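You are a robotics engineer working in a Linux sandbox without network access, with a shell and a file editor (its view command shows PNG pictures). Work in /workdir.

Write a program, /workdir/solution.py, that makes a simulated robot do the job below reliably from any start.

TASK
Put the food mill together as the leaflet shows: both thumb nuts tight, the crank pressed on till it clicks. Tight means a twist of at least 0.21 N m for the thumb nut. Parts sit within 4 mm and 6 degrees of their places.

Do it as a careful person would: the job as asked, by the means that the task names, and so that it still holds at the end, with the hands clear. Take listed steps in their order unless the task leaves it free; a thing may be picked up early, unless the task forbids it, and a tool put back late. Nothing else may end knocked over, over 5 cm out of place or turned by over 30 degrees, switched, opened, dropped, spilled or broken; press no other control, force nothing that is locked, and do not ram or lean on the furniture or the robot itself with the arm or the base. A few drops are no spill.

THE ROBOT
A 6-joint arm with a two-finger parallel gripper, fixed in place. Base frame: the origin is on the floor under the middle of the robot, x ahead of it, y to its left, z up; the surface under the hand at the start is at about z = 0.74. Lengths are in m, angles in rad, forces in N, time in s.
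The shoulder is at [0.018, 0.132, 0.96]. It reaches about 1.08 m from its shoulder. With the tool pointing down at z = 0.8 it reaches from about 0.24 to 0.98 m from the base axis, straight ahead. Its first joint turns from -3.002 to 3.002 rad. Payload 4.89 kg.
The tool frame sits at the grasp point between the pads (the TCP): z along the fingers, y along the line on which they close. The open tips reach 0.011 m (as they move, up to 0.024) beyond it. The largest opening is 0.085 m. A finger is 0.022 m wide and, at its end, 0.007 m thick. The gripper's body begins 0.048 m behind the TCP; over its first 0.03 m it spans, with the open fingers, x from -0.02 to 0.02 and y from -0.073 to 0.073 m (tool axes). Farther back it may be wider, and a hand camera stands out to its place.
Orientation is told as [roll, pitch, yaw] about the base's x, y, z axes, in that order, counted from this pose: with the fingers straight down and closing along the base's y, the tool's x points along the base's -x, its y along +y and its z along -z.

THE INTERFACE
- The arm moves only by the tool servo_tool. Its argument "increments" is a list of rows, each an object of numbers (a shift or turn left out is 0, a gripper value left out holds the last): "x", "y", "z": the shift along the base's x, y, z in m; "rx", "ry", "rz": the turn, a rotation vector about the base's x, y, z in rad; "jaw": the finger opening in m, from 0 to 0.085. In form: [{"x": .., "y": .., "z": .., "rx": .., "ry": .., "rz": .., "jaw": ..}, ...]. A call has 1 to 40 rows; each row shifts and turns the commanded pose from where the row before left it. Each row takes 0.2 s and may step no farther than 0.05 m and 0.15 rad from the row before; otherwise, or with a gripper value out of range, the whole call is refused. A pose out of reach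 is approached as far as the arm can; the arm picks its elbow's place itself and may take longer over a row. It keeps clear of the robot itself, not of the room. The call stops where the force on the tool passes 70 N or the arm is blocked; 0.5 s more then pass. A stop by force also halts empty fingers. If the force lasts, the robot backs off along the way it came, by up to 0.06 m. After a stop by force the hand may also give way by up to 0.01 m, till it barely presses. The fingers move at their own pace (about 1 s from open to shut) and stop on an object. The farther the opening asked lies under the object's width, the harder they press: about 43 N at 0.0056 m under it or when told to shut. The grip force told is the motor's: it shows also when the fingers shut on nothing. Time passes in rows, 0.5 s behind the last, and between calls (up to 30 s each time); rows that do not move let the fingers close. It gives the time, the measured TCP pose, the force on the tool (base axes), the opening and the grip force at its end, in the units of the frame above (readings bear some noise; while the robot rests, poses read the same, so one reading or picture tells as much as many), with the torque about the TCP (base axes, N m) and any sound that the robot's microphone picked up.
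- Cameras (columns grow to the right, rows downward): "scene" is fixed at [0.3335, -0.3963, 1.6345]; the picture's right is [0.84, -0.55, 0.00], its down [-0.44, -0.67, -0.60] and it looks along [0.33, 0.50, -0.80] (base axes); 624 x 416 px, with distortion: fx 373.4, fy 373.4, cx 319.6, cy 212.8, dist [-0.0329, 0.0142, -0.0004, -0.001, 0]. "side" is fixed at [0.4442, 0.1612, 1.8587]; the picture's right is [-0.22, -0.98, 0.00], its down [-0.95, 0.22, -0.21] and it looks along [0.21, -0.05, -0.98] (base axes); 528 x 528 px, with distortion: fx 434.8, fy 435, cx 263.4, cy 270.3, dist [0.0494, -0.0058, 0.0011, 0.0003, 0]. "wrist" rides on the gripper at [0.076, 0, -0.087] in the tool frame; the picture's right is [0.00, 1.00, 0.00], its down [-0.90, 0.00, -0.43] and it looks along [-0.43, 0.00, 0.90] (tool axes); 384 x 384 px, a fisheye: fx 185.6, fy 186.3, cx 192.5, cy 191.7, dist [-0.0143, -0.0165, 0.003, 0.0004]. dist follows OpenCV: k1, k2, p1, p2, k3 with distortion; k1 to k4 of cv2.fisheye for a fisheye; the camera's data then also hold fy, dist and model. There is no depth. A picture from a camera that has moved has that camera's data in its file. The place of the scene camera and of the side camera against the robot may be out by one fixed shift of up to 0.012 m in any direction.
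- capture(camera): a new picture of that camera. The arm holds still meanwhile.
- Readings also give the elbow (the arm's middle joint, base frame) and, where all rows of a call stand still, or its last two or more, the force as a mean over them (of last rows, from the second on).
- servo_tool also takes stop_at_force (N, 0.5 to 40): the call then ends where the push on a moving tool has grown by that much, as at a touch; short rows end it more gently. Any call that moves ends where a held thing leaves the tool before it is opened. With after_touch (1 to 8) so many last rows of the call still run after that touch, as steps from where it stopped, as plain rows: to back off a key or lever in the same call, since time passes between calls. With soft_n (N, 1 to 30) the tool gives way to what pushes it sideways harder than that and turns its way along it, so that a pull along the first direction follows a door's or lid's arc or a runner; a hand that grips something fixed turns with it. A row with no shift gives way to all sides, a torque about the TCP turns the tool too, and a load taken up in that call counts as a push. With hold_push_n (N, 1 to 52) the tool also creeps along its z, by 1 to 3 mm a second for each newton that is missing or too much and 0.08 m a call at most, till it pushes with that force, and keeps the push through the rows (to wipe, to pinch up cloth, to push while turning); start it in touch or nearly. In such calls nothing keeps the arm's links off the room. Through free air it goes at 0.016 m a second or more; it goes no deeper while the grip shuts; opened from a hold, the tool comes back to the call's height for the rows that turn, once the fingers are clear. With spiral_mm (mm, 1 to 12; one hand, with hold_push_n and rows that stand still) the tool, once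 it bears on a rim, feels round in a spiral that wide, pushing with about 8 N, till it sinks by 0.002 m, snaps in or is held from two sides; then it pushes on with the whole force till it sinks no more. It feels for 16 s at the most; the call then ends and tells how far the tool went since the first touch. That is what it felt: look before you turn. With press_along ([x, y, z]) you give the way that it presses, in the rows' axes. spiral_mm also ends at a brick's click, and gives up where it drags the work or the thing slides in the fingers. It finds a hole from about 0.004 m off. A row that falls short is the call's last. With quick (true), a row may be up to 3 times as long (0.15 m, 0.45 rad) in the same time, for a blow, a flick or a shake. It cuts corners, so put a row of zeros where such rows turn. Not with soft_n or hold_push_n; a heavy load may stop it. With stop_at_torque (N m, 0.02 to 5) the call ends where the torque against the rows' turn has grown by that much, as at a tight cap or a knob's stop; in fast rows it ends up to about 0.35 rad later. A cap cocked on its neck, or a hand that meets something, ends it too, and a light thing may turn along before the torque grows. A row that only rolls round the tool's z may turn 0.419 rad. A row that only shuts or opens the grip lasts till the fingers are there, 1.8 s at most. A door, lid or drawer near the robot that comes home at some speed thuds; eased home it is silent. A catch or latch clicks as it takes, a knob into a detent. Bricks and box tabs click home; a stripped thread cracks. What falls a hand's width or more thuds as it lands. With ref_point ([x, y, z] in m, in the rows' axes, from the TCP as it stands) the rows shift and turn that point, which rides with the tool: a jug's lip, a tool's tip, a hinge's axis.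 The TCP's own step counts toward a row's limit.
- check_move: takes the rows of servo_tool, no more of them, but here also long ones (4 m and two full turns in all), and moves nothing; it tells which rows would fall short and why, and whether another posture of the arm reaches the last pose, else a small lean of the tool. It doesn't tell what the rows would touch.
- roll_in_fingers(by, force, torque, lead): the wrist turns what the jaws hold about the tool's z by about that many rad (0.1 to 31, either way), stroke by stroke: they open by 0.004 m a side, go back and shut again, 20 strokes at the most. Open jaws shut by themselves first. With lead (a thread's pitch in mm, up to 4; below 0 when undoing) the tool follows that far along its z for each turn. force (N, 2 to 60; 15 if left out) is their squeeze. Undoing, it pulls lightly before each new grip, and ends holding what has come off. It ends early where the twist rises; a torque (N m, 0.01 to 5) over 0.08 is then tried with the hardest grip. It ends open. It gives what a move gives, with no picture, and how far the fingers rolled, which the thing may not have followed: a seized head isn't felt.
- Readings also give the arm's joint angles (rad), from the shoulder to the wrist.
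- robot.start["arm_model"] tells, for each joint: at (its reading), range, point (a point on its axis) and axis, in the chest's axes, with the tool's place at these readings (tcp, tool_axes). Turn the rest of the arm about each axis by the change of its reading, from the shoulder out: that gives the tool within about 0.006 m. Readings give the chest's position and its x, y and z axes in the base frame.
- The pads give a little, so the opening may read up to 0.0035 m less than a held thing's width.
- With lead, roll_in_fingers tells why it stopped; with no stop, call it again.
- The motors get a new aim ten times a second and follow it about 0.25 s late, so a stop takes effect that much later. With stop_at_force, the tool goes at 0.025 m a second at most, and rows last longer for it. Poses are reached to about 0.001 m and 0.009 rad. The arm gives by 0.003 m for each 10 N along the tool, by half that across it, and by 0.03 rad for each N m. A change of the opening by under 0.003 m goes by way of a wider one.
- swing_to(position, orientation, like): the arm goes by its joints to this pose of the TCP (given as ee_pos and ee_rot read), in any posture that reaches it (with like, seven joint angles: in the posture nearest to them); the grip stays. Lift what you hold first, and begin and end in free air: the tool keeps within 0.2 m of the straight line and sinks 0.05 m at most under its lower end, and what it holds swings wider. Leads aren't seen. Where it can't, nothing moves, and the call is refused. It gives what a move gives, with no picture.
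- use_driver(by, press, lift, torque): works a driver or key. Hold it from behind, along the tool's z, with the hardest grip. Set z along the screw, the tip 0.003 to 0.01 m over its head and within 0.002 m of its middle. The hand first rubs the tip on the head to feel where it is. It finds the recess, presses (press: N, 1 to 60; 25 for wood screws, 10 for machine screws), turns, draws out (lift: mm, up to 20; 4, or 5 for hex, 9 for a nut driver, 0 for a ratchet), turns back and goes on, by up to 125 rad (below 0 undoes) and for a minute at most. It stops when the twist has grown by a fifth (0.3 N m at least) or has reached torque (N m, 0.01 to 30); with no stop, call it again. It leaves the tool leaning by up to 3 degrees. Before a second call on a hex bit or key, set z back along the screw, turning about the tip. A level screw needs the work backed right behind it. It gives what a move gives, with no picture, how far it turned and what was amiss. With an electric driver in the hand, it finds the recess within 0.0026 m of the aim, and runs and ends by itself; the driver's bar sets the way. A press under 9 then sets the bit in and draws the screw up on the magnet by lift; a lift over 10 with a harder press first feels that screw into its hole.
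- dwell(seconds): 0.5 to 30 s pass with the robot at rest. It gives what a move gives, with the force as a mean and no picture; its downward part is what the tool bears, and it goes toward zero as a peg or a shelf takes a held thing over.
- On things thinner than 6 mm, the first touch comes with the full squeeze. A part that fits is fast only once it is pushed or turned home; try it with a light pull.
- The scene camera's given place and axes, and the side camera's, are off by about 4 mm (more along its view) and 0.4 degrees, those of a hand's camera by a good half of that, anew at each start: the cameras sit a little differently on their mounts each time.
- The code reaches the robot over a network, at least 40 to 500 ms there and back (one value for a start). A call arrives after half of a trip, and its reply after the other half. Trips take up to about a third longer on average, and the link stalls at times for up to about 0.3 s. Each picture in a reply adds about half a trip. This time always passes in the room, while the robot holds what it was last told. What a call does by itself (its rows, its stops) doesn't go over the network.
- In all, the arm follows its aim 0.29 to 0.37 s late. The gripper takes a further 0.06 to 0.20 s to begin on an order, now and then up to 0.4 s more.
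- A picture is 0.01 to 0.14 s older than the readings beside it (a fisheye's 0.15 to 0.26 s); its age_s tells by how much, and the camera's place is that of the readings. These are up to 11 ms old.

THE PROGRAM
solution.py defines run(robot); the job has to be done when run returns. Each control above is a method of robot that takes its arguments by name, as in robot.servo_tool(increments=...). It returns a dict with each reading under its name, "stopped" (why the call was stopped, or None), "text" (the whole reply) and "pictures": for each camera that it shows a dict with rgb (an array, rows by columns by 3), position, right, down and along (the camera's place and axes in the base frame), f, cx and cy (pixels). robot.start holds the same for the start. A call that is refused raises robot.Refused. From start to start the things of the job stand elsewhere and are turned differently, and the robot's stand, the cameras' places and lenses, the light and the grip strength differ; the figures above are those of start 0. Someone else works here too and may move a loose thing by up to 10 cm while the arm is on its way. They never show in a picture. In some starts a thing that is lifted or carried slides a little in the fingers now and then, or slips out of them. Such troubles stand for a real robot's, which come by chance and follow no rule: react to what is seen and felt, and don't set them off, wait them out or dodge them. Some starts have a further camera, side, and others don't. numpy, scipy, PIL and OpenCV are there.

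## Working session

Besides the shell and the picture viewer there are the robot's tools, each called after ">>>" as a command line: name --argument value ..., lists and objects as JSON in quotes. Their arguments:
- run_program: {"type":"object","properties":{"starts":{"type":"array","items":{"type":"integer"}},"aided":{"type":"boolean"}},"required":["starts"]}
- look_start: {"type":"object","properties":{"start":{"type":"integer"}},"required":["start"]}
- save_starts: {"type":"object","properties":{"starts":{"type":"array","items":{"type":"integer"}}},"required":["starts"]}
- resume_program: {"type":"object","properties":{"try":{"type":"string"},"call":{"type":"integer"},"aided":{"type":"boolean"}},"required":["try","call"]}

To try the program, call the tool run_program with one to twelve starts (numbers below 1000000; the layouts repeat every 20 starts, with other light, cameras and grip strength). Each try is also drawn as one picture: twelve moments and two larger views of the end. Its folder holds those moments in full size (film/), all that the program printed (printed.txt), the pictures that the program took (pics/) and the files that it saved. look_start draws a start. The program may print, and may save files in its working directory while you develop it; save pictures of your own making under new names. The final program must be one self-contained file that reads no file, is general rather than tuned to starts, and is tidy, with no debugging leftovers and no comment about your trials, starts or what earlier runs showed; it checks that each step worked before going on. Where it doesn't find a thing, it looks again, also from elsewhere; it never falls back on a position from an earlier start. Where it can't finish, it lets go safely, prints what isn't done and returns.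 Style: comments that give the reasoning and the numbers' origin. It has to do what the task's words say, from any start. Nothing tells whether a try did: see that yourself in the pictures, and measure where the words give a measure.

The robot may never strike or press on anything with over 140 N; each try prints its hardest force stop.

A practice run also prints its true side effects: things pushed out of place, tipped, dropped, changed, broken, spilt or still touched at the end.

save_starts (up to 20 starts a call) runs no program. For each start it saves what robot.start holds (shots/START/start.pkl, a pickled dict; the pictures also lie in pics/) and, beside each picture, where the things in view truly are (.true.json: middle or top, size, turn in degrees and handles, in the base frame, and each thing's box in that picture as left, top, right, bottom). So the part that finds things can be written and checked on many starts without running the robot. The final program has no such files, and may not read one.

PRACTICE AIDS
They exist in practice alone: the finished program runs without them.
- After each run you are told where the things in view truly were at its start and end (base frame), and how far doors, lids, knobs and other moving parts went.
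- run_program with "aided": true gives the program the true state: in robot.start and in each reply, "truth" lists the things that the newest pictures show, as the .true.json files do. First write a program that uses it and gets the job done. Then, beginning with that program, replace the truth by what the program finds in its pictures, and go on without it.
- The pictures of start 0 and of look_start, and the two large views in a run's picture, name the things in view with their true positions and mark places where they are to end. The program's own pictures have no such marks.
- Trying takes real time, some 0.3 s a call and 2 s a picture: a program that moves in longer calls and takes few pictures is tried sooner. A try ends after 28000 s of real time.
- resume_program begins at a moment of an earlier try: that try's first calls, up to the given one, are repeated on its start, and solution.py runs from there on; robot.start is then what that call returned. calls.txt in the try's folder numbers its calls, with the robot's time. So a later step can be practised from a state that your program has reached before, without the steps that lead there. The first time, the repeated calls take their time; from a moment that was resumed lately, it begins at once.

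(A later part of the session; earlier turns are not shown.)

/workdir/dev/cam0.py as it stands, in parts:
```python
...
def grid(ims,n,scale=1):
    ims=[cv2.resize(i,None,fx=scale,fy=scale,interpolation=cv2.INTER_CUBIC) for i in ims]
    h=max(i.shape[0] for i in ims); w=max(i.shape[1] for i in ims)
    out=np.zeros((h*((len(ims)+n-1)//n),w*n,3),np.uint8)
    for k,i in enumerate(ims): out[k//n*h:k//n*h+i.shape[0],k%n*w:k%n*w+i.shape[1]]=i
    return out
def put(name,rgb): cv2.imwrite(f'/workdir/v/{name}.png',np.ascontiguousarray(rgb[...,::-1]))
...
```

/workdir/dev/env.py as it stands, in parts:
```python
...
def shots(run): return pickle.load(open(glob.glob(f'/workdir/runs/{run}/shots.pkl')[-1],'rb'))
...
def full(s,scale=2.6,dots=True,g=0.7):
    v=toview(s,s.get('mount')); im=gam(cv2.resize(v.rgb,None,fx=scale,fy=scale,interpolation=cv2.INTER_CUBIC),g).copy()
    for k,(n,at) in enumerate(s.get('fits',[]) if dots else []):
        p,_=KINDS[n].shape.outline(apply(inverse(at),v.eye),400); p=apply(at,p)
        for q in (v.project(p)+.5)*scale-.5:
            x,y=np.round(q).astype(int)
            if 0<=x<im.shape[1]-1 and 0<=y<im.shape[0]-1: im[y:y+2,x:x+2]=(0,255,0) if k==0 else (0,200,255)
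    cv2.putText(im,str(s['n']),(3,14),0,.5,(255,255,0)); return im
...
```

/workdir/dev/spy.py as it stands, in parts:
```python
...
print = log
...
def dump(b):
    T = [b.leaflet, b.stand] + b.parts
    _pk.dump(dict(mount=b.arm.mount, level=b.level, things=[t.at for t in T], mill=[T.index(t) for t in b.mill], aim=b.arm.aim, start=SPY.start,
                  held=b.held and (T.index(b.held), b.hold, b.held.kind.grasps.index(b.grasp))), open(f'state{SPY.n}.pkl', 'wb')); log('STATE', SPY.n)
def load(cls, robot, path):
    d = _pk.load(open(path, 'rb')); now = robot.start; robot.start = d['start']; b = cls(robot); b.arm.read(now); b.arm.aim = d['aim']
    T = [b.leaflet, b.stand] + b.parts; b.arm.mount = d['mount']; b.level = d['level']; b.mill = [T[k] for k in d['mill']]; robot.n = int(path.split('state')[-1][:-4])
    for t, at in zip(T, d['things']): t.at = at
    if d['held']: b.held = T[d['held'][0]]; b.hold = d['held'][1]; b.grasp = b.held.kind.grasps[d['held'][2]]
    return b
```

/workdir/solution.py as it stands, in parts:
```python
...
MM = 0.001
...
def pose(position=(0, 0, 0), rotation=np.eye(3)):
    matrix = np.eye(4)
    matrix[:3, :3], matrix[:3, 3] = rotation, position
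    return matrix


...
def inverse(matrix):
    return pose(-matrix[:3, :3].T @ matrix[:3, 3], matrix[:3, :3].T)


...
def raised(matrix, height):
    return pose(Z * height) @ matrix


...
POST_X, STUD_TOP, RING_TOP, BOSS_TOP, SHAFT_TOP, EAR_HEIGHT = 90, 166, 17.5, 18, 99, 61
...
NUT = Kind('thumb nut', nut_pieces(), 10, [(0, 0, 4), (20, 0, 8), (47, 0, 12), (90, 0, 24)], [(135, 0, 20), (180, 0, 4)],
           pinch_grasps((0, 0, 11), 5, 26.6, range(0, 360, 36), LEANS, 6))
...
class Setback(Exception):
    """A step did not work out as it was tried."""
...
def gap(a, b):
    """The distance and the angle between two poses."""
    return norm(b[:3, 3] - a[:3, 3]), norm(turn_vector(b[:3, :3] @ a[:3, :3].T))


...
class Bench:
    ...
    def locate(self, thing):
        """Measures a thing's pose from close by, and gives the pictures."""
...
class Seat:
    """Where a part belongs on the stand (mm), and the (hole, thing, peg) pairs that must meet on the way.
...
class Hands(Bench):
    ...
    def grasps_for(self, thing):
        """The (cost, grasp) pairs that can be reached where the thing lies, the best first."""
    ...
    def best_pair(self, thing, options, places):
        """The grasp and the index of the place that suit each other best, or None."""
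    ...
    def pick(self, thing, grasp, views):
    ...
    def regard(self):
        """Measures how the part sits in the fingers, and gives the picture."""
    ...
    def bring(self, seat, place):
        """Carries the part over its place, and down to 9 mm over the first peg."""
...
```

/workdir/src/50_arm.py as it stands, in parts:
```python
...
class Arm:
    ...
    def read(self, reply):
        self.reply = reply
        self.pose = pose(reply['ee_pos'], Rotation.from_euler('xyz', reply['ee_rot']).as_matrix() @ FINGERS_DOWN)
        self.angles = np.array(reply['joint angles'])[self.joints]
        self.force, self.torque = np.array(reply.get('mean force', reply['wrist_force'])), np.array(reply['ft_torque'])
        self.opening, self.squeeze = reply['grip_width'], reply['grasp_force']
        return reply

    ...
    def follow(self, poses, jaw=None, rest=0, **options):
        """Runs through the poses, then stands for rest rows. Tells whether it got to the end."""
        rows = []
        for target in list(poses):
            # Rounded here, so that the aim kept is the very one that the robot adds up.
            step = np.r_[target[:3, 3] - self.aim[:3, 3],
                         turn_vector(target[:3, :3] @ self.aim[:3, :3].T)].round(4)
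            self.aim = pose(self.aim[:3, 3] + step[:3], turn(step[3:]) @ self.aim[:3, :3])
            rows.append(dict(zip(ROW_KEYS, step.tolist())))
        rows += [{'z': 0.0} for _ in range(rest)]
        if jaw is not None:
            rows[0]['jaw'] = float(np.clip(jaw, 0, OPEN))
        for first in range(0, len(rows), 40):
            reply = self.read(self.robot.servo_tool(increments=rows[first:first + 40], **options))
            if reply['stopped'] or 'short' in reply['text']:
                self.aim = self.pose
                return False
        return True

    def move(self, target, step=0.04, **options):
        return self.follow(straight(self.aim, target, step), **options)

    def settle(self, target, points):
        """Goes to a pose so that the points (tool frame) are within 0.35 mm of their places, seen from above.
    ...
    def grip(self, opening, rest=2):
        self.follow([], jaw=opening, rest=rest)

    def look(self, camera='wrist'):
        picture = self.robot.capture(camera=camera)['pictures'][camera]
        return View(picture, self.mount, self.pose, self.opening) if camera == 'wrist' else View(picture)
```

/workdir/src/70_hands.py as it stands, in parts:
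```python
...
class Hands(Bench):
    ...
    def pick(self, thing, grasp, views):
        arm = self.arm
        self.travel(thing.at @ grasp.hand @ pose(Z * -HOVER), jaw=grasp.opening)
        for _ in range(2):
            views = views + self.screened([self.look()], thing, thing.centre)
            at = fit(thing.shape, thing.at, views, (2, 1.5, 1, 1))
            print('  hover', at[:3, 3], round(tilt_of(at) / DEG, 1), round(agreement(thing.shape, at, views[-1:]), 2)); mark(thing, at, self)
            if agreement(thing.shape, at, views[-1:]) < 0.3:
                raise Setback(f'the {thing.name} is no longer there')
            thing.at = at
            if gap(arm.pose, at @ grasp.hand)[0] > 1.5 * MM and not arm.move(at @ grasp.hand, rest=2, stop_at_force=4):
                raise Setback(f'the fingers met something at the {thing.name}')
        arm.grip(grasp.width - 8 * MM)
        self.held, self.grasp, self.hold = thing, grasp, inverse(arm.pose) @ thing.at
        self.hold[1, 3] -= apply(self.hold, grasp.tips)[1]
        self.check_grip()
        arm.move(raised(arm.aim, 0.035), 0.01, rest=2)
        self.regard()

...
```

View /workdir/start0/pics/000_scene.png

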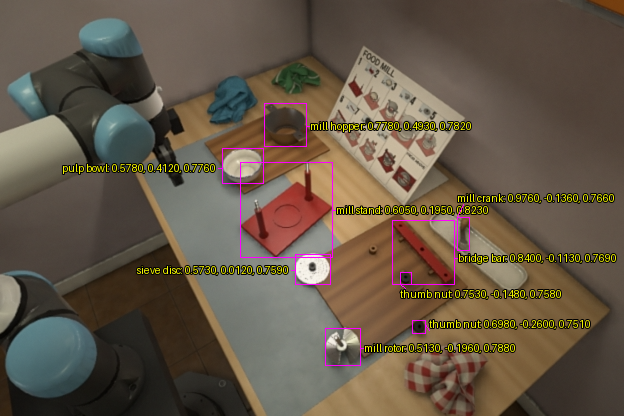

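```bash
cd /workdir; cat dev/env.py dev/cam0.py; ls runs/012_start7; tail -60 runs/012_start7/log.txt | cut -c1-260
```

```text
import sys,pickle,glob,time,os
for f in sorted(glob.glob('/workdir/src/*.py')): exec(compile(open(f).read(),f,'exec'))
from cam0 import Cam,zoom,gam,grid,put,truth
np.set_printoptions(precision=2,suppress=True,linewidth=200)
def shots(run): return pickle.load(open(glob.glob(f'/workdir/runs/{run}/shots.pkl')[-1],'rb'))
def toview(s,M=None): return View(s,M,pose(s['p'],s['R']),s['jaw']) if s['cam']=='wrist' else View(s)
def survey(k): return shots(f'00[78]_start{k+20}')
def draw(v,shape,at,n=370,half=None,centre=None,count=300,dots=True):
    c=Cam(dict(rgb=v.rgb,position=v.eye,right=v.frame[:3,0],down=v.frame[:3,1],along=v.frame[:3,2],f=v.focal[0],fy=v.focal[1],cx=v.middle[0],cy=v.middle[1],dist=v.dist,model='fisheye' if v.fisheye else 'radial'))
    z=zoom(c,apply(at,shape.centre if centre is None else centre),half or shape.radius*1.05,n); im=gam(z.rgb).copy()
    p,_=shape.outline(apply(inverse(at),v.eye),count); p=apply(at,p)
    if dots:
      for q,ok in zip(z.proj(p),v.shows(v.project(p))):
        x,y=np.round(q).astype(int)
        if 0<=x<n-1 and 0<=y<n-1: im[y,x]=im[y+1,x]=(0,255,0) if ok else (255,0,255)
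    return im
NAMES={'mill stand':'stand','pulp bowl':'bowl','mill hopper':'hopper','sieve disc':'disc','mill rotor':'rotor','bridge bar':'bar','thumb nut':'nut','mill crank':'crank'}
KINDS={k.name:k for k in (STAND,LEAFLET,BOWL,HOPPER,DISC,ROTOR,BAR,NUT,CRANK)}
def full(s,scale=2.6,dots=True,g=0.7):
    v=toview(s,s.get('mount')); im=gam(cv2.resize(v.rgb,None,fx=scale,fy=scale,interpolation=cv2.INTER_CUBIC),g).copy()
    for k,(n,at) in enumerate(s.get('fits',[]) if dots else []):
        p,_=KINDS[n].shape.outline(apply(inverse(at),v.eye),400); p=apply(at,p)
        for q in (v.project(p)+.5)*scale-.5:
            x,y=np.round(q).astype(int)
            if 0<=x<im.shape[1]-1 and 0<=y<im.shape[0]-1: im[y:y+2,x:x+2]=(0,255,0) if k==0 else (0,200,255)
    cv2.putText(im,str(s['n']),(3,14),0,.5,(255,255,0)); return im
def shot(run,n): return [s for s in shots(run) if s['n']==n][0]
import numpy as np, cv2, pickle, json
np.set_printoptions(precision=4, suppress=True, linewidth=200)
class Cam:
    def __init__(s, pic):
        s.pic=pic; s.rgb=pic['rgb']; s.c=np.array(pic['position'],float)
        R=np.array([pic['right'],pic['down'],pic['along']],float); u,_,v=np.linalg.svd(R); s.R=u@v
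        s.f=np.array([pic['f'],pic.get('fy',pic['f'])]); s.o=np.array([pic['cx'],pic['cy']]); s.k=np.array(pic.get('dist',[0]*5),float); s.fish=pic.get('model')=='fisheye'
        s.K=np.array([[s.f[0],0,s.o[0]],[0,s.f[1],s.o[1]],[0,0,1]])
    def proj(s,P):
        q=(np.asarray(P,float)-s.c)@s.R.T; x,y,z=q[...,0],q[...,1],q[...,2]; k=s.k
        if s.fish:
            r=np.hypot(x,y)+1e-12; t=np.arctan2(r,z); t2=t*t
            g=t*(1+t2*(k[0]+t2*(k[1]+t2*(k[2]+t2*k[3]))))/r
            u,v=x*g,y*g
        else:
            x=x/z;y=y/z;r2=x*x+y*y;g=1+r2*(k[0]+r2*(k[1]+r2*k[4]))
            u=x*g+2*k[2]*x*y+k[3]*(r2+2*x*x); v=y*g+k[2]*(r2+2*y*y)+2*k[3]*x*y
        return np.stack([u,v],-1)*s.f+s.o
    def ray(s,uv):
        uv=np.asarray(uv,float); sh=uv.shape[:-1]; uv=uv.reshape(-1,2); k=s.k
        if s.fish:
            m=(uv-s.o)/s.f; d=np.hypot(*m.T)+1e-12; t=d.copy()
            for _ in range(12):
                t2=t*t; t=d/(1+t2*(k[0]+t2*(k[1]+t2*(k[2]+t2*k[3]))))
            q=np.c_[m*(np.sin(t)/d)[:,None],np.cos(t)]
        else:
            m=cv2.undistortPoints(uv[:,None],s.K,k)[:,0]; q=np.c_[m,np.ones(len(m))]; q/=np.linalg.norm(q,axis=1)[:,None]
        return (q@s.R).reshape(*sh,3)
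    def hit(s,uv,z):
        r=s.ray(uv); return s.c+r*((z-s.c[2])/r[...,2])[...,None]
def start(s): return pickle.load(open(f'/workdir/shots/{s}/start.pkl','rb'))
def truth(s):
    seen={}
    import glob
    for f in glob.glob(f'/workdir/shots/{s}/pics/*.true.json'):
        for t in json.load(open(f))['things']: seen[(t['name'],tuple(t['centre']))]=t
    return list(seen.values())
def grid(ims,n,scale=1):
    ims=[cv2.resize(i,None,fx=scale,fy=scale,interpolation=cv2.INTER_CUBIC) for i in ims]
    h=max(i.shape[0] for i in ims); w=max(i.shape[1] for i in ims)
    out=np.zeros((h*((len(ims)+n-1)//n),w*n,3),np.uint8)
    for k,i in enumerate(ims): out[k//n*h:k//n*h+i.shape[0],k%n*w:k%n*w+i.shape[1]]=i
    return out
def put(name,rgb): cv2.imwrite(f'/workdir/v/{name}.png',np.ascontiguousarray(rgb[...,::-1]))
def zoom(cam,P,half,n=300):
    """virtual pinhole view centred on P, world z up, +-half metres"""
    z=np.asarray(P,float)-cam.c; D=np.linalg.norm(z); z/=D
    x=np.cross(z,[0,0,1.]); x/=np.linalg.norm(x); y=np.cross(z,x)
    g=(np.arange(n)-(n-1)/2)/n*2*half
    W=np.asarray(P)+g[None,:,None]*x+g[:,None,None]*y
    uv=cam.proj(W).astype(np.float32)
    im=cv2.remap(cam.rgb,uv[...,0],uv[...,1],cv2.INTER_CUBIC)
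    return Cam(dict(rgb=im,position=cam.c,right=x,down=y,along=z,f=D*n/2/half,cx=(n-1)/2,cy=(n-1)/2))
def gam(im,g=0.6): return (255*(im/255.)**g).astype(np.uint8)
def near(s):
    L=[t for t in s['truth'] if t['name']==s['tag']]
    return min(L,key=lambda t:np.linalg.norm(np.array(t['centre'])-s['p']))
calls.txt
film
film.png
log.txt
pics
printed.txt
shots.pkl
solution.py
state114.pkl
state127.pkl
state145.pkl
state160.pkl
state177.pkl
state204.pkl
state26.pkl
state44.pkl
state60.pkl
state77.pkl
state96.pkl
#164 captu {'camera': 'wrist'} 
#165 servo {'n': 7, 'd': [-29.2, -126.3, 0.0], 'jaw': 0.085} 330.2 [0.7081, -0.2717, 0.8908] F [0.0, -1.0, -1.1] [-0.09, -0.41, -0.2] T [0.0, 0.0, 0.01] w 0.0852 0.0 
#166 captu {'camera': 'wrist'} 
  near bridge bar [(0.77, [0.7505, -0.1607, 0.7639], 2), (0.77, [0.7505, -0.1607, 0.7639], 2)]
#167 servo {'n': 9, 'd': [38.8, 110.6, -48.8], 'jaw': 0.044} 334.2 [0.7473, -0.162, 0.8378] F [0.3, 0.2, 0.4] [-0.18, -0.01, -0.31] T [0.01, 0.01, -0.02] w 0.0444 0.1 
#168 captu {'camera': 'wrist'} 
  hover [ 0.7503 -0.1607  0.764 ] 1.5 0.86
#169 servo {'stop_at_force': 4, 'n': 4, 'd': [1.5, -0.1, -55.0]} 337.7 [0.7494, -0.1609, 0.7843] F [0.2, 0.4, 0.6] [0.03, 0.06, 0.01] T [0.01, 0.0, 0.01] w 0.0444 0.1 
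#170 captu {'camera': 'wrist'} 
  hover [ 0.7503 -0.1608  0.7641] 1.5 0.74
#171 servo {'n': 2, 'd': [0.0, 0.0, 0.0], 'jaw': 0.02} 339.4 [0.7494, -0.1609, 0.7844] F [0.3, -0.1, 0.5] [0.25, 0.04, 0.16] T [-0.02, -0.02, -0.01] w 0.028 20.1 
#172 servo {'n': 6, 'd': [0.0, 0.0, 35.0]} 341.4 [0.7499, -0.1613, 0.8205] F [0.5, -0.1, -1.0] [-0.4, -0.09, -1.13] T [-0.02, 0.0, -0.03] w 0.028 20.3 
#173 captu {'camera': 'wrist'} 
  hold [-0.4 -0.1 -0. ] [-0.2  0.8  0.4] agree 0.69
#174 servo {'n': 19, 'd': [-74.0, 310.8, 147.7]} 346.1 [0.678, 0.1498, 0.9667] F [0.0, -0.6, -1.5] [-0.04, 0.33, -1.44] T [-0.01, -0.03, 0.04] w 0.028 19.4 
#175 captu {'camera': 'wrist'} 
  hold [ 0.3 -0.1 -0.4] [ 0.4 -0.7 -0.6] agree 0.81
  mill [-0.2 -0.4  0. ] -0.27 agree 0.37
#176 servo {'stop_at_force': 4, 'n': 4, 'd': [0.4, -0.3, -20.5]} 348.5 [0.6778, 0.1494, 0.9466] F [0.1, -0.5, -1.9] [-0.15, -0.21, -1.77] T [-0.01, -0.02, -0.01] w 0.028 20.0 
#177 captu {'camera': 'wrist'} 
  hold [-0.  -0.  -0.3] [ 0.4  0.3 -0.1] agree 0.79
  mill [0.3 0.3 0. ] 0.02 agree 0.41
STATE 177
#178 servo {'n': 1, 'd': [-0.1, 0.7, -6.3]} 349.8 [0.6777, 0.1506, 0.9397] F [0.0, -0.3, -1.4]  T [0.0, -0.01, -0.02] w 0.028 20.6 
#179 servo {'n': 1, 'd': [-1.3, 0.0, 0.8]} 350.7 [0.6763, 0.1507, 0.9406] F [0.3, -0.1, -2.6]  T [-0.01, -0.01, -0.01] w 0.028 19.7 
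#180 servo {'stop_at_force': 1.5, 'after_touch': 1, 'n': 34, 'd': [0.0, 0.0, -23.5]} 355.8 [0.6747, 0.1509, 0.9295] F [0.1, -0.2, -1.2]  T [-0.01, 0.05, 0.04] w 0.028 20.5 a touch in row 18; it went on from row 34
  peck [[1.3, -0.6, -8.2], [0.7, -1.2, 0.6], [0.9, -1.2, 7.7]] True tip -0.07 [0.2 0.  0.6] [0.   0.07 0.05]
#181 servo {'n': 5, 'd': [0.1, 0.0, 0.0]} 357.5 [0.6755, 0.1507, 0.9293] F [0.1, -0.2, -1.7] [0.07, -0.29, -1.36] T [0.01, 0.01, -0.02] w 0.028 19.8 
#182 servo {'stop_at_force': 3, 'n': 35, 'd': [0.0, 0.0, -40.9]} 359.1 [0.6748, 0.1507, 0.9261] F [0.6, -0.4, -0.2]  T [0.02, -0.06, -0.03] w 0.028 20.4 stopped in row 5: the force on the tool changed by as much as was asked; the commanded pose now lies on the
#183 servo {'n': 2, 'd': [0.0, 0.0, 0.0]} 360.2 [0.6748, 0.1508, 0.9261] F [0.0, -0.2, 1.7] [0.07, 0.02, -0.13] T [-0.03, 0.14, -0.03] w 0.028 20.0 
  down [ 1.6 -1.1 32.7] [0.   0.31 1.23] [-0.03  0.14 -0.03]
#184 servo {'n': 1, 'd': [0.0, 0.6, 1.0]} 361.1 [0.6754, 0.1515, 0.9266] F [0.2, 0.5, -1.1]  T [0.03, 0.0, -0.01] w 0.028 19.9 
#185 servo {'stop_at_force': 3, 'n': 32, 'd': [0.0, 0.0, -38.2]} 362.6 [0.6756, 0.1516, 0.926] F [-0.2, -0.3, 0.4]  T [0.0, 0.06, -0.01] w 0.028 20.2 stopped in row 4: the force on the tool changed by as much as was asked; the commanded pose now lies on the ro
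#186 servo {'n': 2, 'd': [0.0, 0.0, 0.0]} 363.8 [0.6754, 0.1511, 0.9259] F [2.1, 1.1, 1.7] [1.31, 0.81, 0.42] T [-0.01, -0.01, -0.03] w 0.028 20.5 
  down [ 0.9 -1.3 32.5] [1.24 1.1  1.78] [-0.01 -0.01 -0.03]
#187 servo {'n': 1, 'd': [0.4, 0.4, 1.0]} 364.7 [0.6753, 0.1511, 0.9264] F [-0.1, -0.4, -0.9]  T [-0.01, 0.01, -0.01] w 0.028 20.2 
#188 servo {'stop_at_force': 3, 'n': 32, 'd': [0.0, 0.0, -38.0]} 366.3 [0.676, 0.1519, 0.925] F [0.4, -0.1, -1.6]  T [-0.02, 0.02, 0.04] w 0.028 19.7 stopped in row 5: the force on the tool changed by as much as was asked; the commanded pose now lies on the ro
#189 servo {'n': 2, 'd': [0.0, 0.0, 0.0]} 367.4 [0.6761, 0.1518, 0.9252] F [0.4, -0.1, -1.6] [0.18, 0.18, -1.54] T [0.03, 0.02, 0.01] w 0.028 20.5 
  down [ 0.1 -1.9 31.8] [ 0.11  0.47 -0.18] [0.03 0.02 0.01]
#190 servo {'n': 1, 'd': [0.1, 0.6, 1.0]} 368.3 [0.6761, 0.1517, 0.9252] F [-0.1, -0.6, -1.5]  T [0.01, 0.03, 0.03] w 0.028 20.4 
#191 servo {'stop_at_force': 3, 'n': 31, 'd': [0.0, 0.0, -36.8]} 369.5 [0.676, 0.152, 0.9248] F [0.0, 0.3, -2.1]  T [0.0, -0.01, -0.01] w 0.028 20.2 stopped in row 3: the force on the tool changed by as much as was asked; the commanded pose now lies on the row
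#192 servo {'n': 2, 'd': [0.0, 0.0, 0.0]} 370.6 [0.6759, 0.1526, 0.9247] F [2.6, 0.0, -1.4] [1.52, -0.44, -1.95] T [-0.03, 0.0, -0.03] w 0.028 20.1 
  down [ 0.2 -2.7 31.3] [ 1.45 -0.15 -0.59] [-0.03  0.   -0.03]
#193 servo {'n': 1, 'd': [0.6, -0.1, 1.0]} 371.6 [0.6758, 0.1526, 0.9262] F [0.5, -0.3, -1.6]  T [0.01, 0.02, -0.02] w 0.028 19.3 
#194 servo {'stop_at_force': 3, 'n': 32, 'd': [0.0, 0.0, -37.8]} 375.6 [0.6759, 0.1519, 0.9087] F [2.0, -2.8, -2.7]  T [-0.06, -0.02, 0.08] w 0.028 20.5 stopped in row 17: the force on the tool changed by as much as was asked; the commanded pose now lies on th
#195 servo {'n': 2, 'd': [0.0, 0.0, 0.0]} 376.7 [0.6759, 0.1519, 0.9087] F [2.7, -1.4, -2.5] [2.65, -3.17, -2.52] T [-0.02, -0.02, 0.3] w 0.028 19.6 
  down [ 0.3 -1.9 15.3] [ 2.58 -2.88 -1.16] [-0.02 -0.02  0.3 ]
#196 servo {'n': 1, 'd': [0.4, -0.4, 1.0]} 377.6 [0.676, 0.1516, 0.909] F [-0.1, -2.5, -2.0]  T [-0.02, -0.03, 0.21] w 0.028 20.0 
#197 servo {'n': 2, 'd': [0.0, 0.0, 0.0], 'jaw': 0.044} 379.1 [0.6762, 0.1516, 0.9101] F [0.2, 0.6, 0.3] [0.14, -0.43, -0.34] T [-0.02, -0.01, 0.02] w 0.0448 0.0 
#198 servo {'n': 4, 'd': [-0.1, -0.5, 45.0]} 380.8 [0.6768, 0.1521, 0.9549] F [0.4, 0.3, -0.5]  T [-0.03, -0.04, 0.05] w 0.0448 0.0 
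#199 servo {'n': 8, 'd': [94.5, -70.5, 62.6], 'jaw': 0.085} 383.1 [0.7701, 0.0819, 1.0161] F [0.4, -0.2, 0.3] [0.2, -0.35, 0.29] T [-0.07, 0.02, 0.03] w 0.0847 0.0 
#200 captu {'camera': 'wrist'} 
#201 servo {'n': 7, 'd': [-110.9, 67.1, 0.0], 'jaw': 0.085} 385.4 [0.6589, 0.149, 1.0165] F [-0.3, 0.0, 0.5] [-0.72, 0.35, 0.07] T [-0.02, -0.02, 0.0] w 0.0847 0.2 
#202 captu {'camera': 'wrist'} 
#203 servo {'n': 7, 'd': [67.1, 111.0, 0.0], 'jaw': 0.085} 387.7 [0.7256, 0.2604, 1.0175] F [-0.6, -0.7, 0.4] [0.25, 0.67, 0.54] T [-0.02, 0.02, 0.03] w 0.0847 0.1 
#204 captu {'camera': 'wrist'} 
  mill [-0.3  0.1 -0. ] 0.12 agree 0.52
PLACED bridge bar [ -0.4   1.  135.3] 0.4 agree 0.63
STATE 204
cpu 79.98342983500001
```

```bash
cd /workdir; python3 - <<'E'
import re
p='src/50_arm.py'; s=open(p).read()
s=s.replace("""            if reply['stopped'] or 'short' in reply['text']:""","""            if reply['stopped'] or 'short' in reply['text'] or 'a touch' in reply['text']:""")
open(p,'w').write(s)
E
cat > dev/e9.py <<'E'

def seats(b):
    stand = b.stand; bowl, hopper, disc, rotor, bar, n1, n2, crank = b.parts
    studs = [(x, 0, STUD_TOP) for x in (-POST_X, POST_X)]
    return [Seat((s[0], 0, 145), 0.7, [((0, 0, 0), stand, s)]) for s in studs] + [
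            Seat((0, 0, 163), 0.6, [((0, 0, 0), rotor, (0, 0, SHAFT_TOP))], (0, 180))]

def fetch(b, thing, seat):
    for _ in range(3):
        try:
            views = b.locate(thing)
            grasp, k = b.best_pair(thing, [o for o in b.grasps_for(thing) if o[1].cost < (10 if thing.kind is not NUT else .1)], [b.stand.at @ p for p in seat.places])
            b.pick(thing, grasp, views)
            return seat.places[k]
        except Setback as e:
            print('SETBACK', e); b.held = None
            b.arm.grip(grasp.opening); b.arm.move(b.arm.aim @ pose(Z * -0.05))

def run(robot):
    b = load(Hands, robot, '/workdir/runs/012_start7/state204.pkl'); arm = b.arm
    thing, seat = b.parts[5], seats(b)[0]
    robot.tag = thing.name
    place = fetch(b, thing, seat)
    b.bring(seat, place); dump(b)
    rel = lambda: (1e3 * (inverse(b.stand.at) @ arm.pose @ b.hold)[:3, 3]).round(1)
    arm.settle(raised(b.stand.at @ place, 0.024) @ inverse(b.hold), b.hold[None, :3, 3]); print(rel())
    for k in range(3):
        arm.move(raised(arm.aim, -0.02), 0.001, stop_at_force=2 + 2 * k); arm.follow([], rest=3); print(rel())
    b.regard(); dump(b)
    for k in range(4):
        r = robot.roll_in_fingers(by=6.28, force=15, torque=0.3, lead=1.25); arm.read(r); arm.aim = arm.pose; print(rel(), r['text'])
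        arm.follow([], rest=2); b.look()
    dump(b)
E
cd dev; cat ../src/*.py e9.py spy.py > ../solution.py
```

```text
(no output)
```

>>> resume_program --try "012_start7" --call 204 --aided true

```text
start 7: the program ran to its end; ended at 445 s after 33 calls; force stops 0; side effects: none; picture: runs/013_start7/film.png
truly, at the start (base frame, m): mill stand middle [0.676, 0.151, 0.823], turned 11.0 degrees; pulp bowl middle [0.448, 0.382, 0.774], turned -106.0 degrees; mill hopper middle [0.717, 0.497, 0.782], turned 5.0 degrees; sieve disc middle [0.431, -0.008, 0.755], turned 174.0 degrees; mill rotor middle [0.561, -0.144, 0.799], turned 40.0 degrees; bridge bar middle [0.75, -0.16, 0.769], turned -90.0 degrees; thumb nut middle [0.581, -0.257, 0.758], turned 90.0 degrees; thumb nut middle [0.487, -0.315, 0.748], turned -29.0 degrees; mill crank middle [0.872, -0.132, 0.77], turned -161.0 degrees; bowl board middle [0.624, 0.451, 0.745], turned -90.0 degrees
truly, at the end (base frame, m): mill stand middle [0.676, 0.151, 0.823], turned 11.0 degrees; pulp bowl middle [0.677, 0.149, 0.78], turned -134.0 degrees; mill hopper middle [0.677, 0.151, 0.842], turned 11.0 degrees; sieve disc middle [0.676, 0.151, 0.823], turned -173.0 degrees; mill rotor middle [0.676, 0.151, 0.868], turned 71.0 degrees; bridge bar middle [0.675, 0.151, 0.88], turned 11.0 degrees; thumb nut middle [0.581, -0.257, 0.758], turned 90.0 degrees; thumb nut middle [0.487, -0.315, 0.748], turned -29.0 degrees; mill crank middle [0.872, -0.132, 0.77], turned -161.0 degrees; checked tea towel middle [0.58, -0.428, 0.766], its own corners [[0.592, -0.36, 0.741], [0.484, -0.394, 0.741], [0.52, -0.488, 0.741], [0.605, -0.38, 0.778]], 21% lying open; mill parts board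 middle [0.625, -0.16, 0.754], turned -90.0 degrees; long white dish middle [0.88, -0.237, 0.748], turned -98.0 degrees
EXC ValueError: matmul: Input operand 1 does not have enough dimensions (has 0, gufunc core with signature (n?,k),(k,m?)->(n?,m?) requires 1)
```

```bash
cd /workdir; cat runs/013_start7/log.txt | cut -c1-230
```

```text
#205 servo {'n': 23, 'd': [-143.8, -563.4, -193.1], 'jaw': 0.085} 393.4 [0.5827, -0.3053, 0.8234] F [0.1, 0.4, -0.5] [0.26, -0.5, -0.28] T [0.0, 0.02, 0.02] w 0.085 0.1 
#206 captu {'camera': 'wrist'} 
#207 servo {'n': 6, 'd': [-90.8, -13.7, 0.0], 'jaw': 0.085} 395.5 [0.4945, -0.3193, 0.8239] F [0.1, -0.2, -0.5] [-0.57, -0.45, 0.3] T [0.02, -0.03, -0.02] w 0.085 0.1 
#208 captu {'camera': 'wrist'} 
#209 servo {'n': 6, 'd': [13.7, -90.8, 0.0], 'jaw': 0.085} 397.6 [0.5059, -0.408, 0.8226] F [0.1, -0.1, 0.2] [0.11, -0.35, 0.14] T [0.0, 0.02, -0.02] w 0.085 0.1 
#210 captu {'camera': 'wrist'} 
  near thumb nut [(0.67, [0.4871, -0.3153, 0.7402], 3), (0.67, [0.4872, -0.3152, 0.7401], 3)]
#211 servo {'n': 6, 'd': [-16.4, 91.0, 0.9], 'jaw': 0.0386} 404.3 [0.489, -0.3185, 0.824] F [0.0, 0.3, -0.4] [-0.28, 0.96, -0.07] T [0.02, -0.02, -0.01] w 0.0389 0.0 
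#212 captu {'camera': 'wrist'} 
  hover [ 0.4872 -0.3154  0.7401] 2.3 0.82
#213 servo {'stop_at_force': 4, 'n': 4, 'd': [-1.7, 2.0, -55.0]} 407.7 [0.4878, -0.3175, 0.7723] F [-0.8, 0.3, 1.2]  T [0.02, -0.02, -0.04] w 0.0389 0.1 stopped in row 3: the force on the tool changed by as much as was asked; the 
SETBACK the fingers met something at the thumb nut
#214 servo {'n': 2, 'd': [0.0, 0.0, 0.0], 'jaw': 0.0386} 408.8 [0.4879, -0.3175, 0.7724] F [0.2, 0.0, 0.9] [-0.5, -0.14, 0.65] T [0.04, 0.02, 0.0] w 0.0381 0.0 
#215 servo {'n': 2, 'd': [0.9, -1.8, 50.0]} 409.9 [0.4882, -0.3193, 0.8216] F [0.3, -0.3, -0.7]  T [-0.02, 0.0, -0.01] w 0.0389 0.1 
#216 servo {'n': 6, 'd': [20.5, -93.1, 4.5], 'jaw': 0.085} 411.9 [0.5073, -0.4114, 0.8246] F [-0.7, 1.0, 0.9] [-0.17, -0.36, -0.05] T [-0.01, 0.0, 0.01] w 0.0853 0.1 
#217 captu {'camera': 'wrist'} 
#218 servo {'n': 6, 'd': [-13.7, 90.8, 0.0], 'jaw': 0.085} 414.0 [0.4956, -0.3236, 0.8264] F [-0.4, 0.7, 0.0] [-0.03, 0.6, 0.21] T [0.04, -0.01, -0.03] w 0.0853 0.0 
#219 captu {'camera': 'wrist'} 
#220 servo {'n': 6, 'd': [90.8, 13.6, 0.0], 'jaw': 0.085} 416.1 [0.587, -0.3093, 0.8248] F [-0.3, 0.1, -0.1] [0.54, 0.21, -0.34] T [0.01, 0.02, 0.0] w 0.0853 0.1 
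#221 captu {'camera': 'wrist'} 
  near thumb nut [(0.69, [0.4872, -0.3155, 0.7404], 2), (0.67, [0.4872, -0.3155, 0.7404], 2)]
#222 servo {'n': 6, 'd': [-96.6, -9.7, -1.5], 'jaw': 0.0386} 422.1 [0.4898, -0.3168, 0.8227] F [-0.1, 0.1, -0.6] [0.12, -0.25, 0.0] T [-0.04, 0.01, 0.01] w 0.0385 0.0 
#223 captu {'camera': 'wrist'} 
  hover [ 0.4872 -0.3155  0.7403] 2.2 0.82
#224 servo {'stop_at_force': 4, 'n': 4, 'd': [-1.7, 1.3, -55.0]} 425.4 [0.4888, -0.3145, 0.7726] F [0.2, -0.3, 1.3]  T [0.0, -0.01, 0.01] w 0.0385 0.1 stopped in row 3: the force on the tool changed by as much as was asked; the co
SETBACK the fingers met something at the thumb nut
#225 servo {'n': 2, 'd': [0.0, 0.0, 0.0], 'jaw': 0.0386} 426.5 [0.4888, -0.3145, 0.7726] F [-1.2, 0.0, 0.4] [0.08, -0.19, 0.75] T [0.01, 0.0, 0.01] w 0.0385 0.0 
#226 servo {'n': 2, 'd': [1.2, -1.4, 50.0]} 427.6 [0.4886, -0.3152, 0.8228] F [0.2, -1.6, 0.3]  T [-0.03, -0.01, -0.04] w 0.0385 0.0 
#227 servo {'n': 6, 'd': [96.3, 7.9, 4.5], 'jaw': 0.085} 429.6 [0.5873, -0.3084, 0.8266] F [0.0, 0.3, -0.5] [0.73, -0.14, -0.1] T [-0.01, 0.04, 0.01] w 0.0851 0.0 
#228 captu {'camera': 'wrist'} 
#229 servo {'n': 6, 'd': [-90.8, -13.7, 0.0], 'jaw': 0.085} 431.6 [0.4964, -0.3227, 0.8267] F [-0.9, 0.0, 0.4] [-0.62, -0.06, 0.15] T [0.03, 0.04, 0.01] w 0.0851 0.1 
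#230 captu {'camera': 'wrist'} 
#231 servo {'n': 6, 'd': [13.7, -90.8, 0.0], 'jaw': 0.085} 433.8 [0.5091, -0.4123, 0.8261] F [-0.1, -0.7, 0.2] [0.08, -0.3, 0.05] T [0.01, 0.0, 0.0] w 0.0851 0.0 
#232 captu {'camera': 'wrist'} 
  near thumb nut [(0.68, [0.487, -0.3155, 0.7406], 2), (0.65, [0.487, -0.3154, 0.7406], 3)]
#233 servo {'n': 6, 'd': [-19.2, 95.0, -1.6], 'jaw': 0.0386} 439.6 [0.4915, -0.318, 0.8249] F [-0.9, 0.0, -0.3] [0.12, 0.16, 0.26] T [-0.01, 0.0, -0.01] w 0.0388 0.0 
#234 captu {'camera': 'wrist'} 
  hover [ 0.4871 -0.3154  0.7405] 2.4 0.8
#235 servo {'stop_at_force': 4, 'n': 4, 'd': [-2.1, 1.1, -55.1]} 442.9 [0.4881, -0.316, 0.7724] F [-0.1, -0.7, 1.4]  T [0.0, -0.01, 0.03] w 0.0388 0.0 stopped in row 3: the force on the tool changed by as much as was asked; the co
SETBACK the fingers met something at the thumb nut
#236 servo {'n': 2, 'd': [0.0, 0.0, 0.0], 'jaw': 0.0386} 444.0 [0.4881, -0.3159, 0.7724] F [-1.0, 0.6, 1.0] [-0.4, -0.29, 0.81] T [0.02, -0.02, 0.01] w 0.0388 0.1 
#237 servo {'n': 2, 'd': [1.5, -1.8, 49.9]} 445.1 [0.4896, -0.3187, 0.8224] F [0.6, -0.6, 1.4]  T [-0.02, 0.03, 0.0] w 0.0388 0.1 
Traceback (most recent call last):
  File "solution.py", line 1335, in run
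    try: _run(SPY)
         ~~~~^^^^^
  File "solution.py", line 1295, in run
    b.bring(seat, place); dump(b)
    ~~~~~~~^^^^^^^^^^^^^
  File "solution.py", line 1194, in bring
    holes, pegs = self.pairs(seat, place)
                  ~~~~~~~~~~^^^^^^^^^^^^^
  File "solution.py", line 1187, in pairs
    back = inverse(self.stand.at @ place)
                   ~~~~~~~~~~~~~~^~~~~~~
ValueError: matmul: Input operand 1 does not have enough dimensions (has 0, gufunc core with signature (n?,k),(k,m?)->(n?,m?) requires 1)

cpu 11.888585477
```

```bash
cd /workdir/dev; python3 -c "
from env import *
S=shots('013_start7'); put('a',grid([full(s,1.6) for s in S[1:4]],3))"
```

```text
(no output)
```

View /workdir/v/a.png

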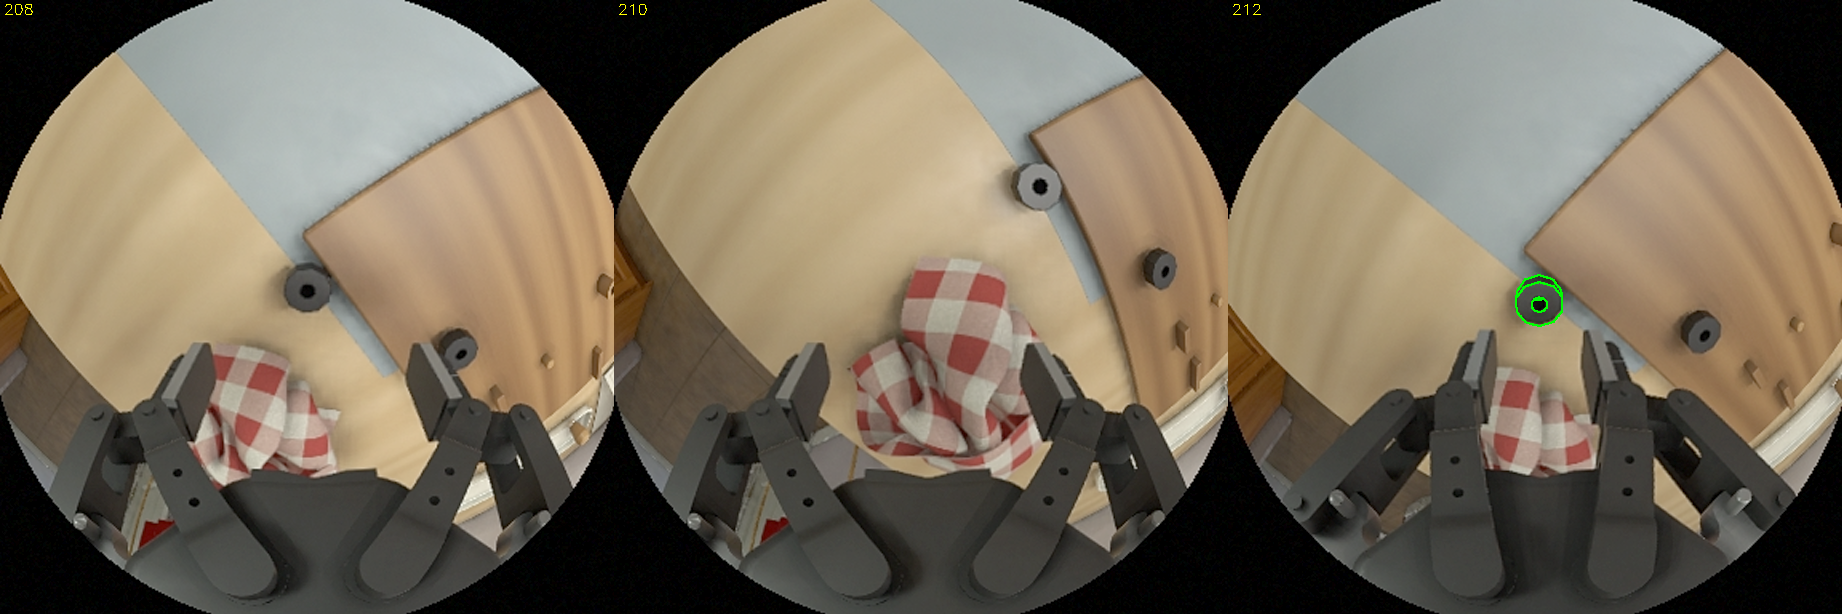

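```bash
cd /workdir; python3 - <<'E'
p='src/70_hands.py'; s=open(p).read()
s=s.replace("""            if gap(arm.pose, at @ grasp.hand)[0] > 1.5 * MM and not arm.move(at @ grasp.hand, rest=2, stop_at_force=4):
                raise Setback(f'the fingers met something at the {thing.name}')
""","""            if gap(arm.pose, at @ grasp.hand)[0] > 8 * MM and not arm.move(at @ grasp.hand, rest=2, stop_at_force=4):
                if gap(arm.pose, at @ grasp.hand)[0] > 5.5 * MM:
                    raise Setback(f'the fingers met something at the {thing.name}')
                arm.move(arm.aim @ pose(Z * -1.2 * MM), rest=2)
""")
open(p,'w').write(s)
E
cd dev; cat ../src/*.py e9.py spy.py > ../solution.py
```

```text
(no output)
```

>>> resume_program --try "012_start7" --call 204 --aided true

```text
start 7: the program ran to its end; ended at 466 s after 41 calls; force stops 0; side effects: none; picture: runs/014_start7/film.png
truly, at the start (base frame, m): mill stand middle [0.676, 0.151, 0.823], turned 11.0 degrees; pulp bowl middle [0.448, 0.382, 0.774], turned -106.0 degrees; mill hopper middle [0.717, 0.497, 0.782], turned 5.0 degrees; sieve disc middle [0.431, -0.008, 0.755], turned 174.0 degrees; mill rotor middle [0.561, -0.144, 0.799], turned 40.0 degrees; bridge bar middle [0.75, -0.16, 0.769], turned -90.0 degrees; thumb nut middle [0.581, -0.257, 0.758], turned 90.0 degrees; thumb nut middle [0.487, -0.315, 0.748], turned -29.0 degrees; mill crank middle [0.872, -0.132, 0.77], turned -161.0 degrees; bowl board middle [0.624, 0.451, 0.745], turned -90.0 degrees
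truly, at the end (base frame, m): mill stand middle [0.676, 0.151, 0.823], turned 11.0 degrees; pulp bowl middle [0.677, 0.149, 0.78], turned -134.0 degrees; mill hopper middle [0.677, 0.151, 0.842], turned 11.0 degrees; sieve disc middle [0.676, 0.151, 0.823], turned -173.0 degrees; mill rotor middle [0.676, 0.151, 0.868], turned 71.0 degrees; bridge bar middle [0.675, 0.151, 0.88], turned 11.0 degrees; thumb nut middle [0.581, -0.257, 0.758], turned 90.0 degrees; thumb nut middle [0.588, 0.134, 0.901], turned -122.0 degrees; mill crank middle [0.872, -0.132, 0.77], turned -161.0 degrees; food mill leaflet middle [0.92, 0.145, 0.873], turned -90.0 degrees; mill parts board middle [0.625, -0.16, 0.754], turned -90.0 degrees; bowl board middle [0.624, 0.451, 0.745], turned -90.0 degrees
```

```bash
cd /workdir; tail -n +9 runs/014_start7/log.txt | grep -v '^\(joint\|elbow\|chest\|ee_\|wrist_\|ft_\|gr[ia]\|time_s\)' | cut -c1-420
```

```text
#212 captu {'camera': 'wrist'} 
  hover [ 0.4873 -0.3153  0.7401] 2.4 0.79
#213 servo {'stop_at_force': 4, 'n': 4, 'd': [-2.0, 1.4, -55.1]} 406.9 [0.4876, -0.3175, 0.772] F [-0.6, 0.2, 1.4]  T [0.02, 0.01, 0.01] w 0.0382 0.0 stopped in row 3: the force on the tool changed by as much as was asked; the commanded pose now lies on the row's line, as far along as the tool got
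#214 servo {'n': 3, 'd': [0.0, 0.0, 1.2]} 408.3 [0.4873, -0.3174, 0.7732] F [0.0, 1.1, 0.4] [0.26, 0.09, 0.18] T [0.0, 0.01, -0.03] w 0.0388 0.1 
#215 captu {'camera': 'wrist'} 
  hover [ 0.4875 -0.3153  0.7403] 2.0 0.82
#216 servo {'n': 2, 'd': [0.0, 0.0, 0.0], 'jaw': 0.0186} 410.6 [0.4873, -0.3173, 0.7733] F [0.8, -0.3, 0.4] [-0.01, -0.08, 0.01] T [0.0, -0.01, 0.02] w 0.0265 19.3 
#217 servo {'n': 6, 'd': [0.0, 0.0, 35.0]} 412.6 [0.4863, -0.3176, 0.8074] F [-0.3, -0.4, -0.2] [0.2, 0.44, -0.29] T [0.04, 0.04, -0.04] w 0.0265 19.9 
#218 captu {'camera': 'wrist'} 
  hold [-0.1  0.2  0.3] [-0.3 -2.4 -0.1] agree 0.77
#219 servo {'n': 19, 'd': [101.5, 450.8, 165.2]} 417.3 [0.5895, 0.1335, 0.974] F [0.5, -0.3, -0.4] [0.34, 0.42, 0.01] T [-0.02, 0.03, 0.0] w 0.0265 19.6 
#220 captu {'camera': 'wrist'} 
  hold [-0.2 -0.2  0.1] [ 0.3 -0.5 -0.1] agree 0.71
  mill [-0. -0.  0.] 0.08 agree 0.52
#221 servo {'stop_at_force': 4, 'n': 4, 'd': [0.1, -0.1, -25.2]} 419.9 [0.5902, 0.1325, 0.9495] F [-0.7, -0.2, 0.4] [-0.06, 0.04, -0.23] T [-0.01, 0.01, -0.04] w 0.0265 19.7 
#222 captu {'camera': 'wrist'} 
  hold [-0.4  0.1  0.2] [ 0.1 -0.8 -0. ] agree 0.67
  mill [0.3 0.6 0. ] 0.08 agree 0.53
STATE 222
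#223 servo {'n': 1, 'd': [0.3, 0.3, -5.8]} 421.1 [0.5903, 0.1327, 0.9432] F [0.4, -0.3, -0.2]  T [0.0, 0.01, -0.02] w 0.0265 19.9 
#224 servo {'n': 1, 'd': [-0.6, 0.7, -0.6]} 422.0 [0.5902, 0.134, 0.9421] F [1.0, 0.7, 0.0]  T [0.01, 0.0, -0.01] w 0.0265 19.1 
#225 servo {'n': 1, 'd': [-0.5, -0.4, 0.2]} 422.9 [0.5889, 0.1339, 0.9419] F [-0.3, 0.3, 0.2]  T [-0.02, 0.01, -0.01] w 0.0265 19.6 
#226 servo {'n': 1, 'd': [0.5, -0.3, 0.4]} 423.8 [0.5889, 0.134, 0.9419] F [0.3, 0.2, 0.4]  T [0.01, 0.02, 0.01] w 0.0265 19.4 
[-90.5   0.4 168.5]
#227 servo {'stop_at_force': 2, 'n': 21, 'd': [0.0, 0.0, -20.0]} 425.6 [0.589, 0.1325, 0.9392] F [-0.4, -0.1, -0.8]  T [-0.01, -0.03, 0.04] w 0.0262 19.2 stopped in row 6: the force on the tool changed by as much as was asked; the commanded pose now lies on the row's line, as far along as the tool got
#228 servo {'n': 3, 'd': [0.0, 0.0, 0.0]} 426.9 [0.589, 0.1325, 0.9392] F [-0.4, 1.4, 0.1] [0.06, -0.15, -0.02] T [-0.02, -0.01, -0.01] w 0.0262 19.3 
[-90.6  -1.1 165.8]
#229 servo {'stop_at_force': 4, 'n': 21, 'd': [0.0, 0.0, -20.0]} 428.3 [0.589, 0.1326, 0.9392] F [0.2, -0.1, 0.8]  T [0.03, -0.04, 0.04] w 0.0262 18.9 stopped in row 4: the force on the tool changed by as much as was asked; the commanded pose now lies on the row's line, as far along as the tool got
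#230 servo {'n': 3, 'd': [0.0, 0.0, 0.0]} 429.6 [0.589, 0.1325, 0.9392] F [-0.5, 0.0, 0.5] [-0.11, 0.02, 0.35] T [-0.05, 0.03, -0.04] w 0.0262 18.9 
[-90.6  -1.1 165.8]
#231 servo {'stop_at_force': 6, 'n': 21, 'd': [0.0, 0.0, -20.0]} 431.1 [0.5886, 0.1332, 0.9392] F [0.6, -0.4, 0.5]  T [0.02, 0.02, 0.04] w 0.0262 18.9 stopped in row 4: the force on the tool changed by as much as was asked; the commanded pose now lies on the row's line, as far along as the tool got
#232 servo {'n': 3, 'd': [0.0, 0.0, 0.0]} 432.4 [0.5886, 0.1332, 0.9392] F [0.4, 0.5, -0.5] [-0.04, 0.03, 0.33] T [-0.02, 0.01, -0.05] w 0.0262 18.8 
[-90.9  -0.3 165.8]
#233 captu {'camera': 'wrist'} 
  hold [-0.1  0.   0.4] [-0.  -1.3 -0.2] agree 0.67
STATE 233
#234 roll_ {'by': 6.28, 'force': 15, 'torque': 0.3, 'lead': 1.25} 454.0 [0.5891, 0.1339, 0.936] F [0.1, -0.4, -0.1] [0.19, -0.2, -0.16] T [-0.02, 0.01, -0.01] w 0.0 20.5 fingers rolled: 2.443 | strokes: 2 | stopped: the grip shut on nothing
[-90.    1.  162.2] time_s: 454.0
mean force: [0.19, -0.2, -0.16]
fingers rolled: 2.443
strokes: 2
stopped: the grip shut on nothing
#235 servo {'n': 2, 'd': [0.0, 0.0, 0.0]} 455.2 [0.5891, 0.1339, 0.936] F [-0.1, 1.0, -0.9] [-0.01, -0.08, 0.12] T [0.01, 0.03, -0.01] w 0.0 20.2 
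#236 captu {'camera': 'wrist'} 
#237 roll_ {'by': 6.28, 'force': 15, 'torque': 0.3, 'lead': 1.25} 457.6 [0.5891, 0.1339, 0.936] F [-0.5, 0.3, -0.2] [-0.07, -0.13, 0.05] T [0.0, -0.01, -0.02] w 0.0 20.1 fingers rolled: 0.0 | strokes: 0 | stopped: the jaws are shut, and hold nothing
[-90.    1.  162.2] time_s: 457.6
mean force: [-0.07, -0.13, 0.05]
fingers rolled: 0.0
strokes: 0
stopped: the jaws are shut, and hold nothing
#238 servo {'n': 2, 'd': [0.0, 0.0, 0.0]} 458.7 [0.5891, 0.1338, 0.936] F [0.5, 0.1, 0.4] [-0.22, 0.02, -0.17] T [0.0, 0.03, 0.0] w 0.0 19.8 
#239 captu {'camera': 'wrist'} 
#240 roll_ {'by': 6.28, 'force': 15, 'torque': 0.3, 'lead': 1.25} 461.1 [0.5891, 0.1339, 0.936] F [0.3, -1.2, -0.8] [0.18, 0.1, -0.15] T [-0.01, 0.02, 0.01] w 0.0 20.0 fingers rolled: 0.0 | strokes: 0 | stopped: the jaws are shut, and hold nothing
[-90.    1.  162.2] time_s: 461.1
mean force: [0.18, 0.1, -0.15]
fingers rolled: 0.0
strokes: 0
stopped: the jaws are shut, and hold nothing
#241 servo {'n': 2, 'd': [0.0, 0.0, 0.0]} 462.2 [0.5891, 0.1339, 0.936] F [0.3, 0.7, -0.2] [0.13, -0.07, 0.05] T [0.02, -0.01, 0.03] w 0.0 19.8 
#242 captu {'camera': 'wrist'} 
#243 roll_ {'by': 6.28, 'force': 15, 'torque': 0.3, 'lead': 1.25} 464.6 [0.5891, 0.1339, 0.936] F [1.5, -0.4, 0.6] [-0.01, -0.09, 0.03] T [-0.03, 0.01, 0.02] w 0.0 20.5 fingers rolled: 0.0 | strokes: 0 | stopped: the jaws are shut, and hold nothing
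[-90.    1.  162.2] time_s: 464.6
mean force: [-0.01, -0.09, 0.03]
fingers rolled: 0.0
strokes: 0
stopped: the jaws are shut, and hold nothing
#244 servo {'n': 2, 'd': [0.0, 0.0, 0.0]} 465.7 [0.5891, 0.1339, 0.936] F [-1.0, 0.9, -0.6] [-0.33, -0.34, 0.09] T [0.02, 0.02, -0.03] w 0.0 19.9 
#245 captu {'camera': 'wrist'} 
STATE 245
cpu 4.6591798650000005
```

```bash
cd /workdir/dev; python3 -c "
from env import *
S=shots('014_start7'); put('a',grid([full(s,4)[500:1200,420:1120] for s in S if s['n'] in (222,233,236)],3))"
```

```text
(no output)
```

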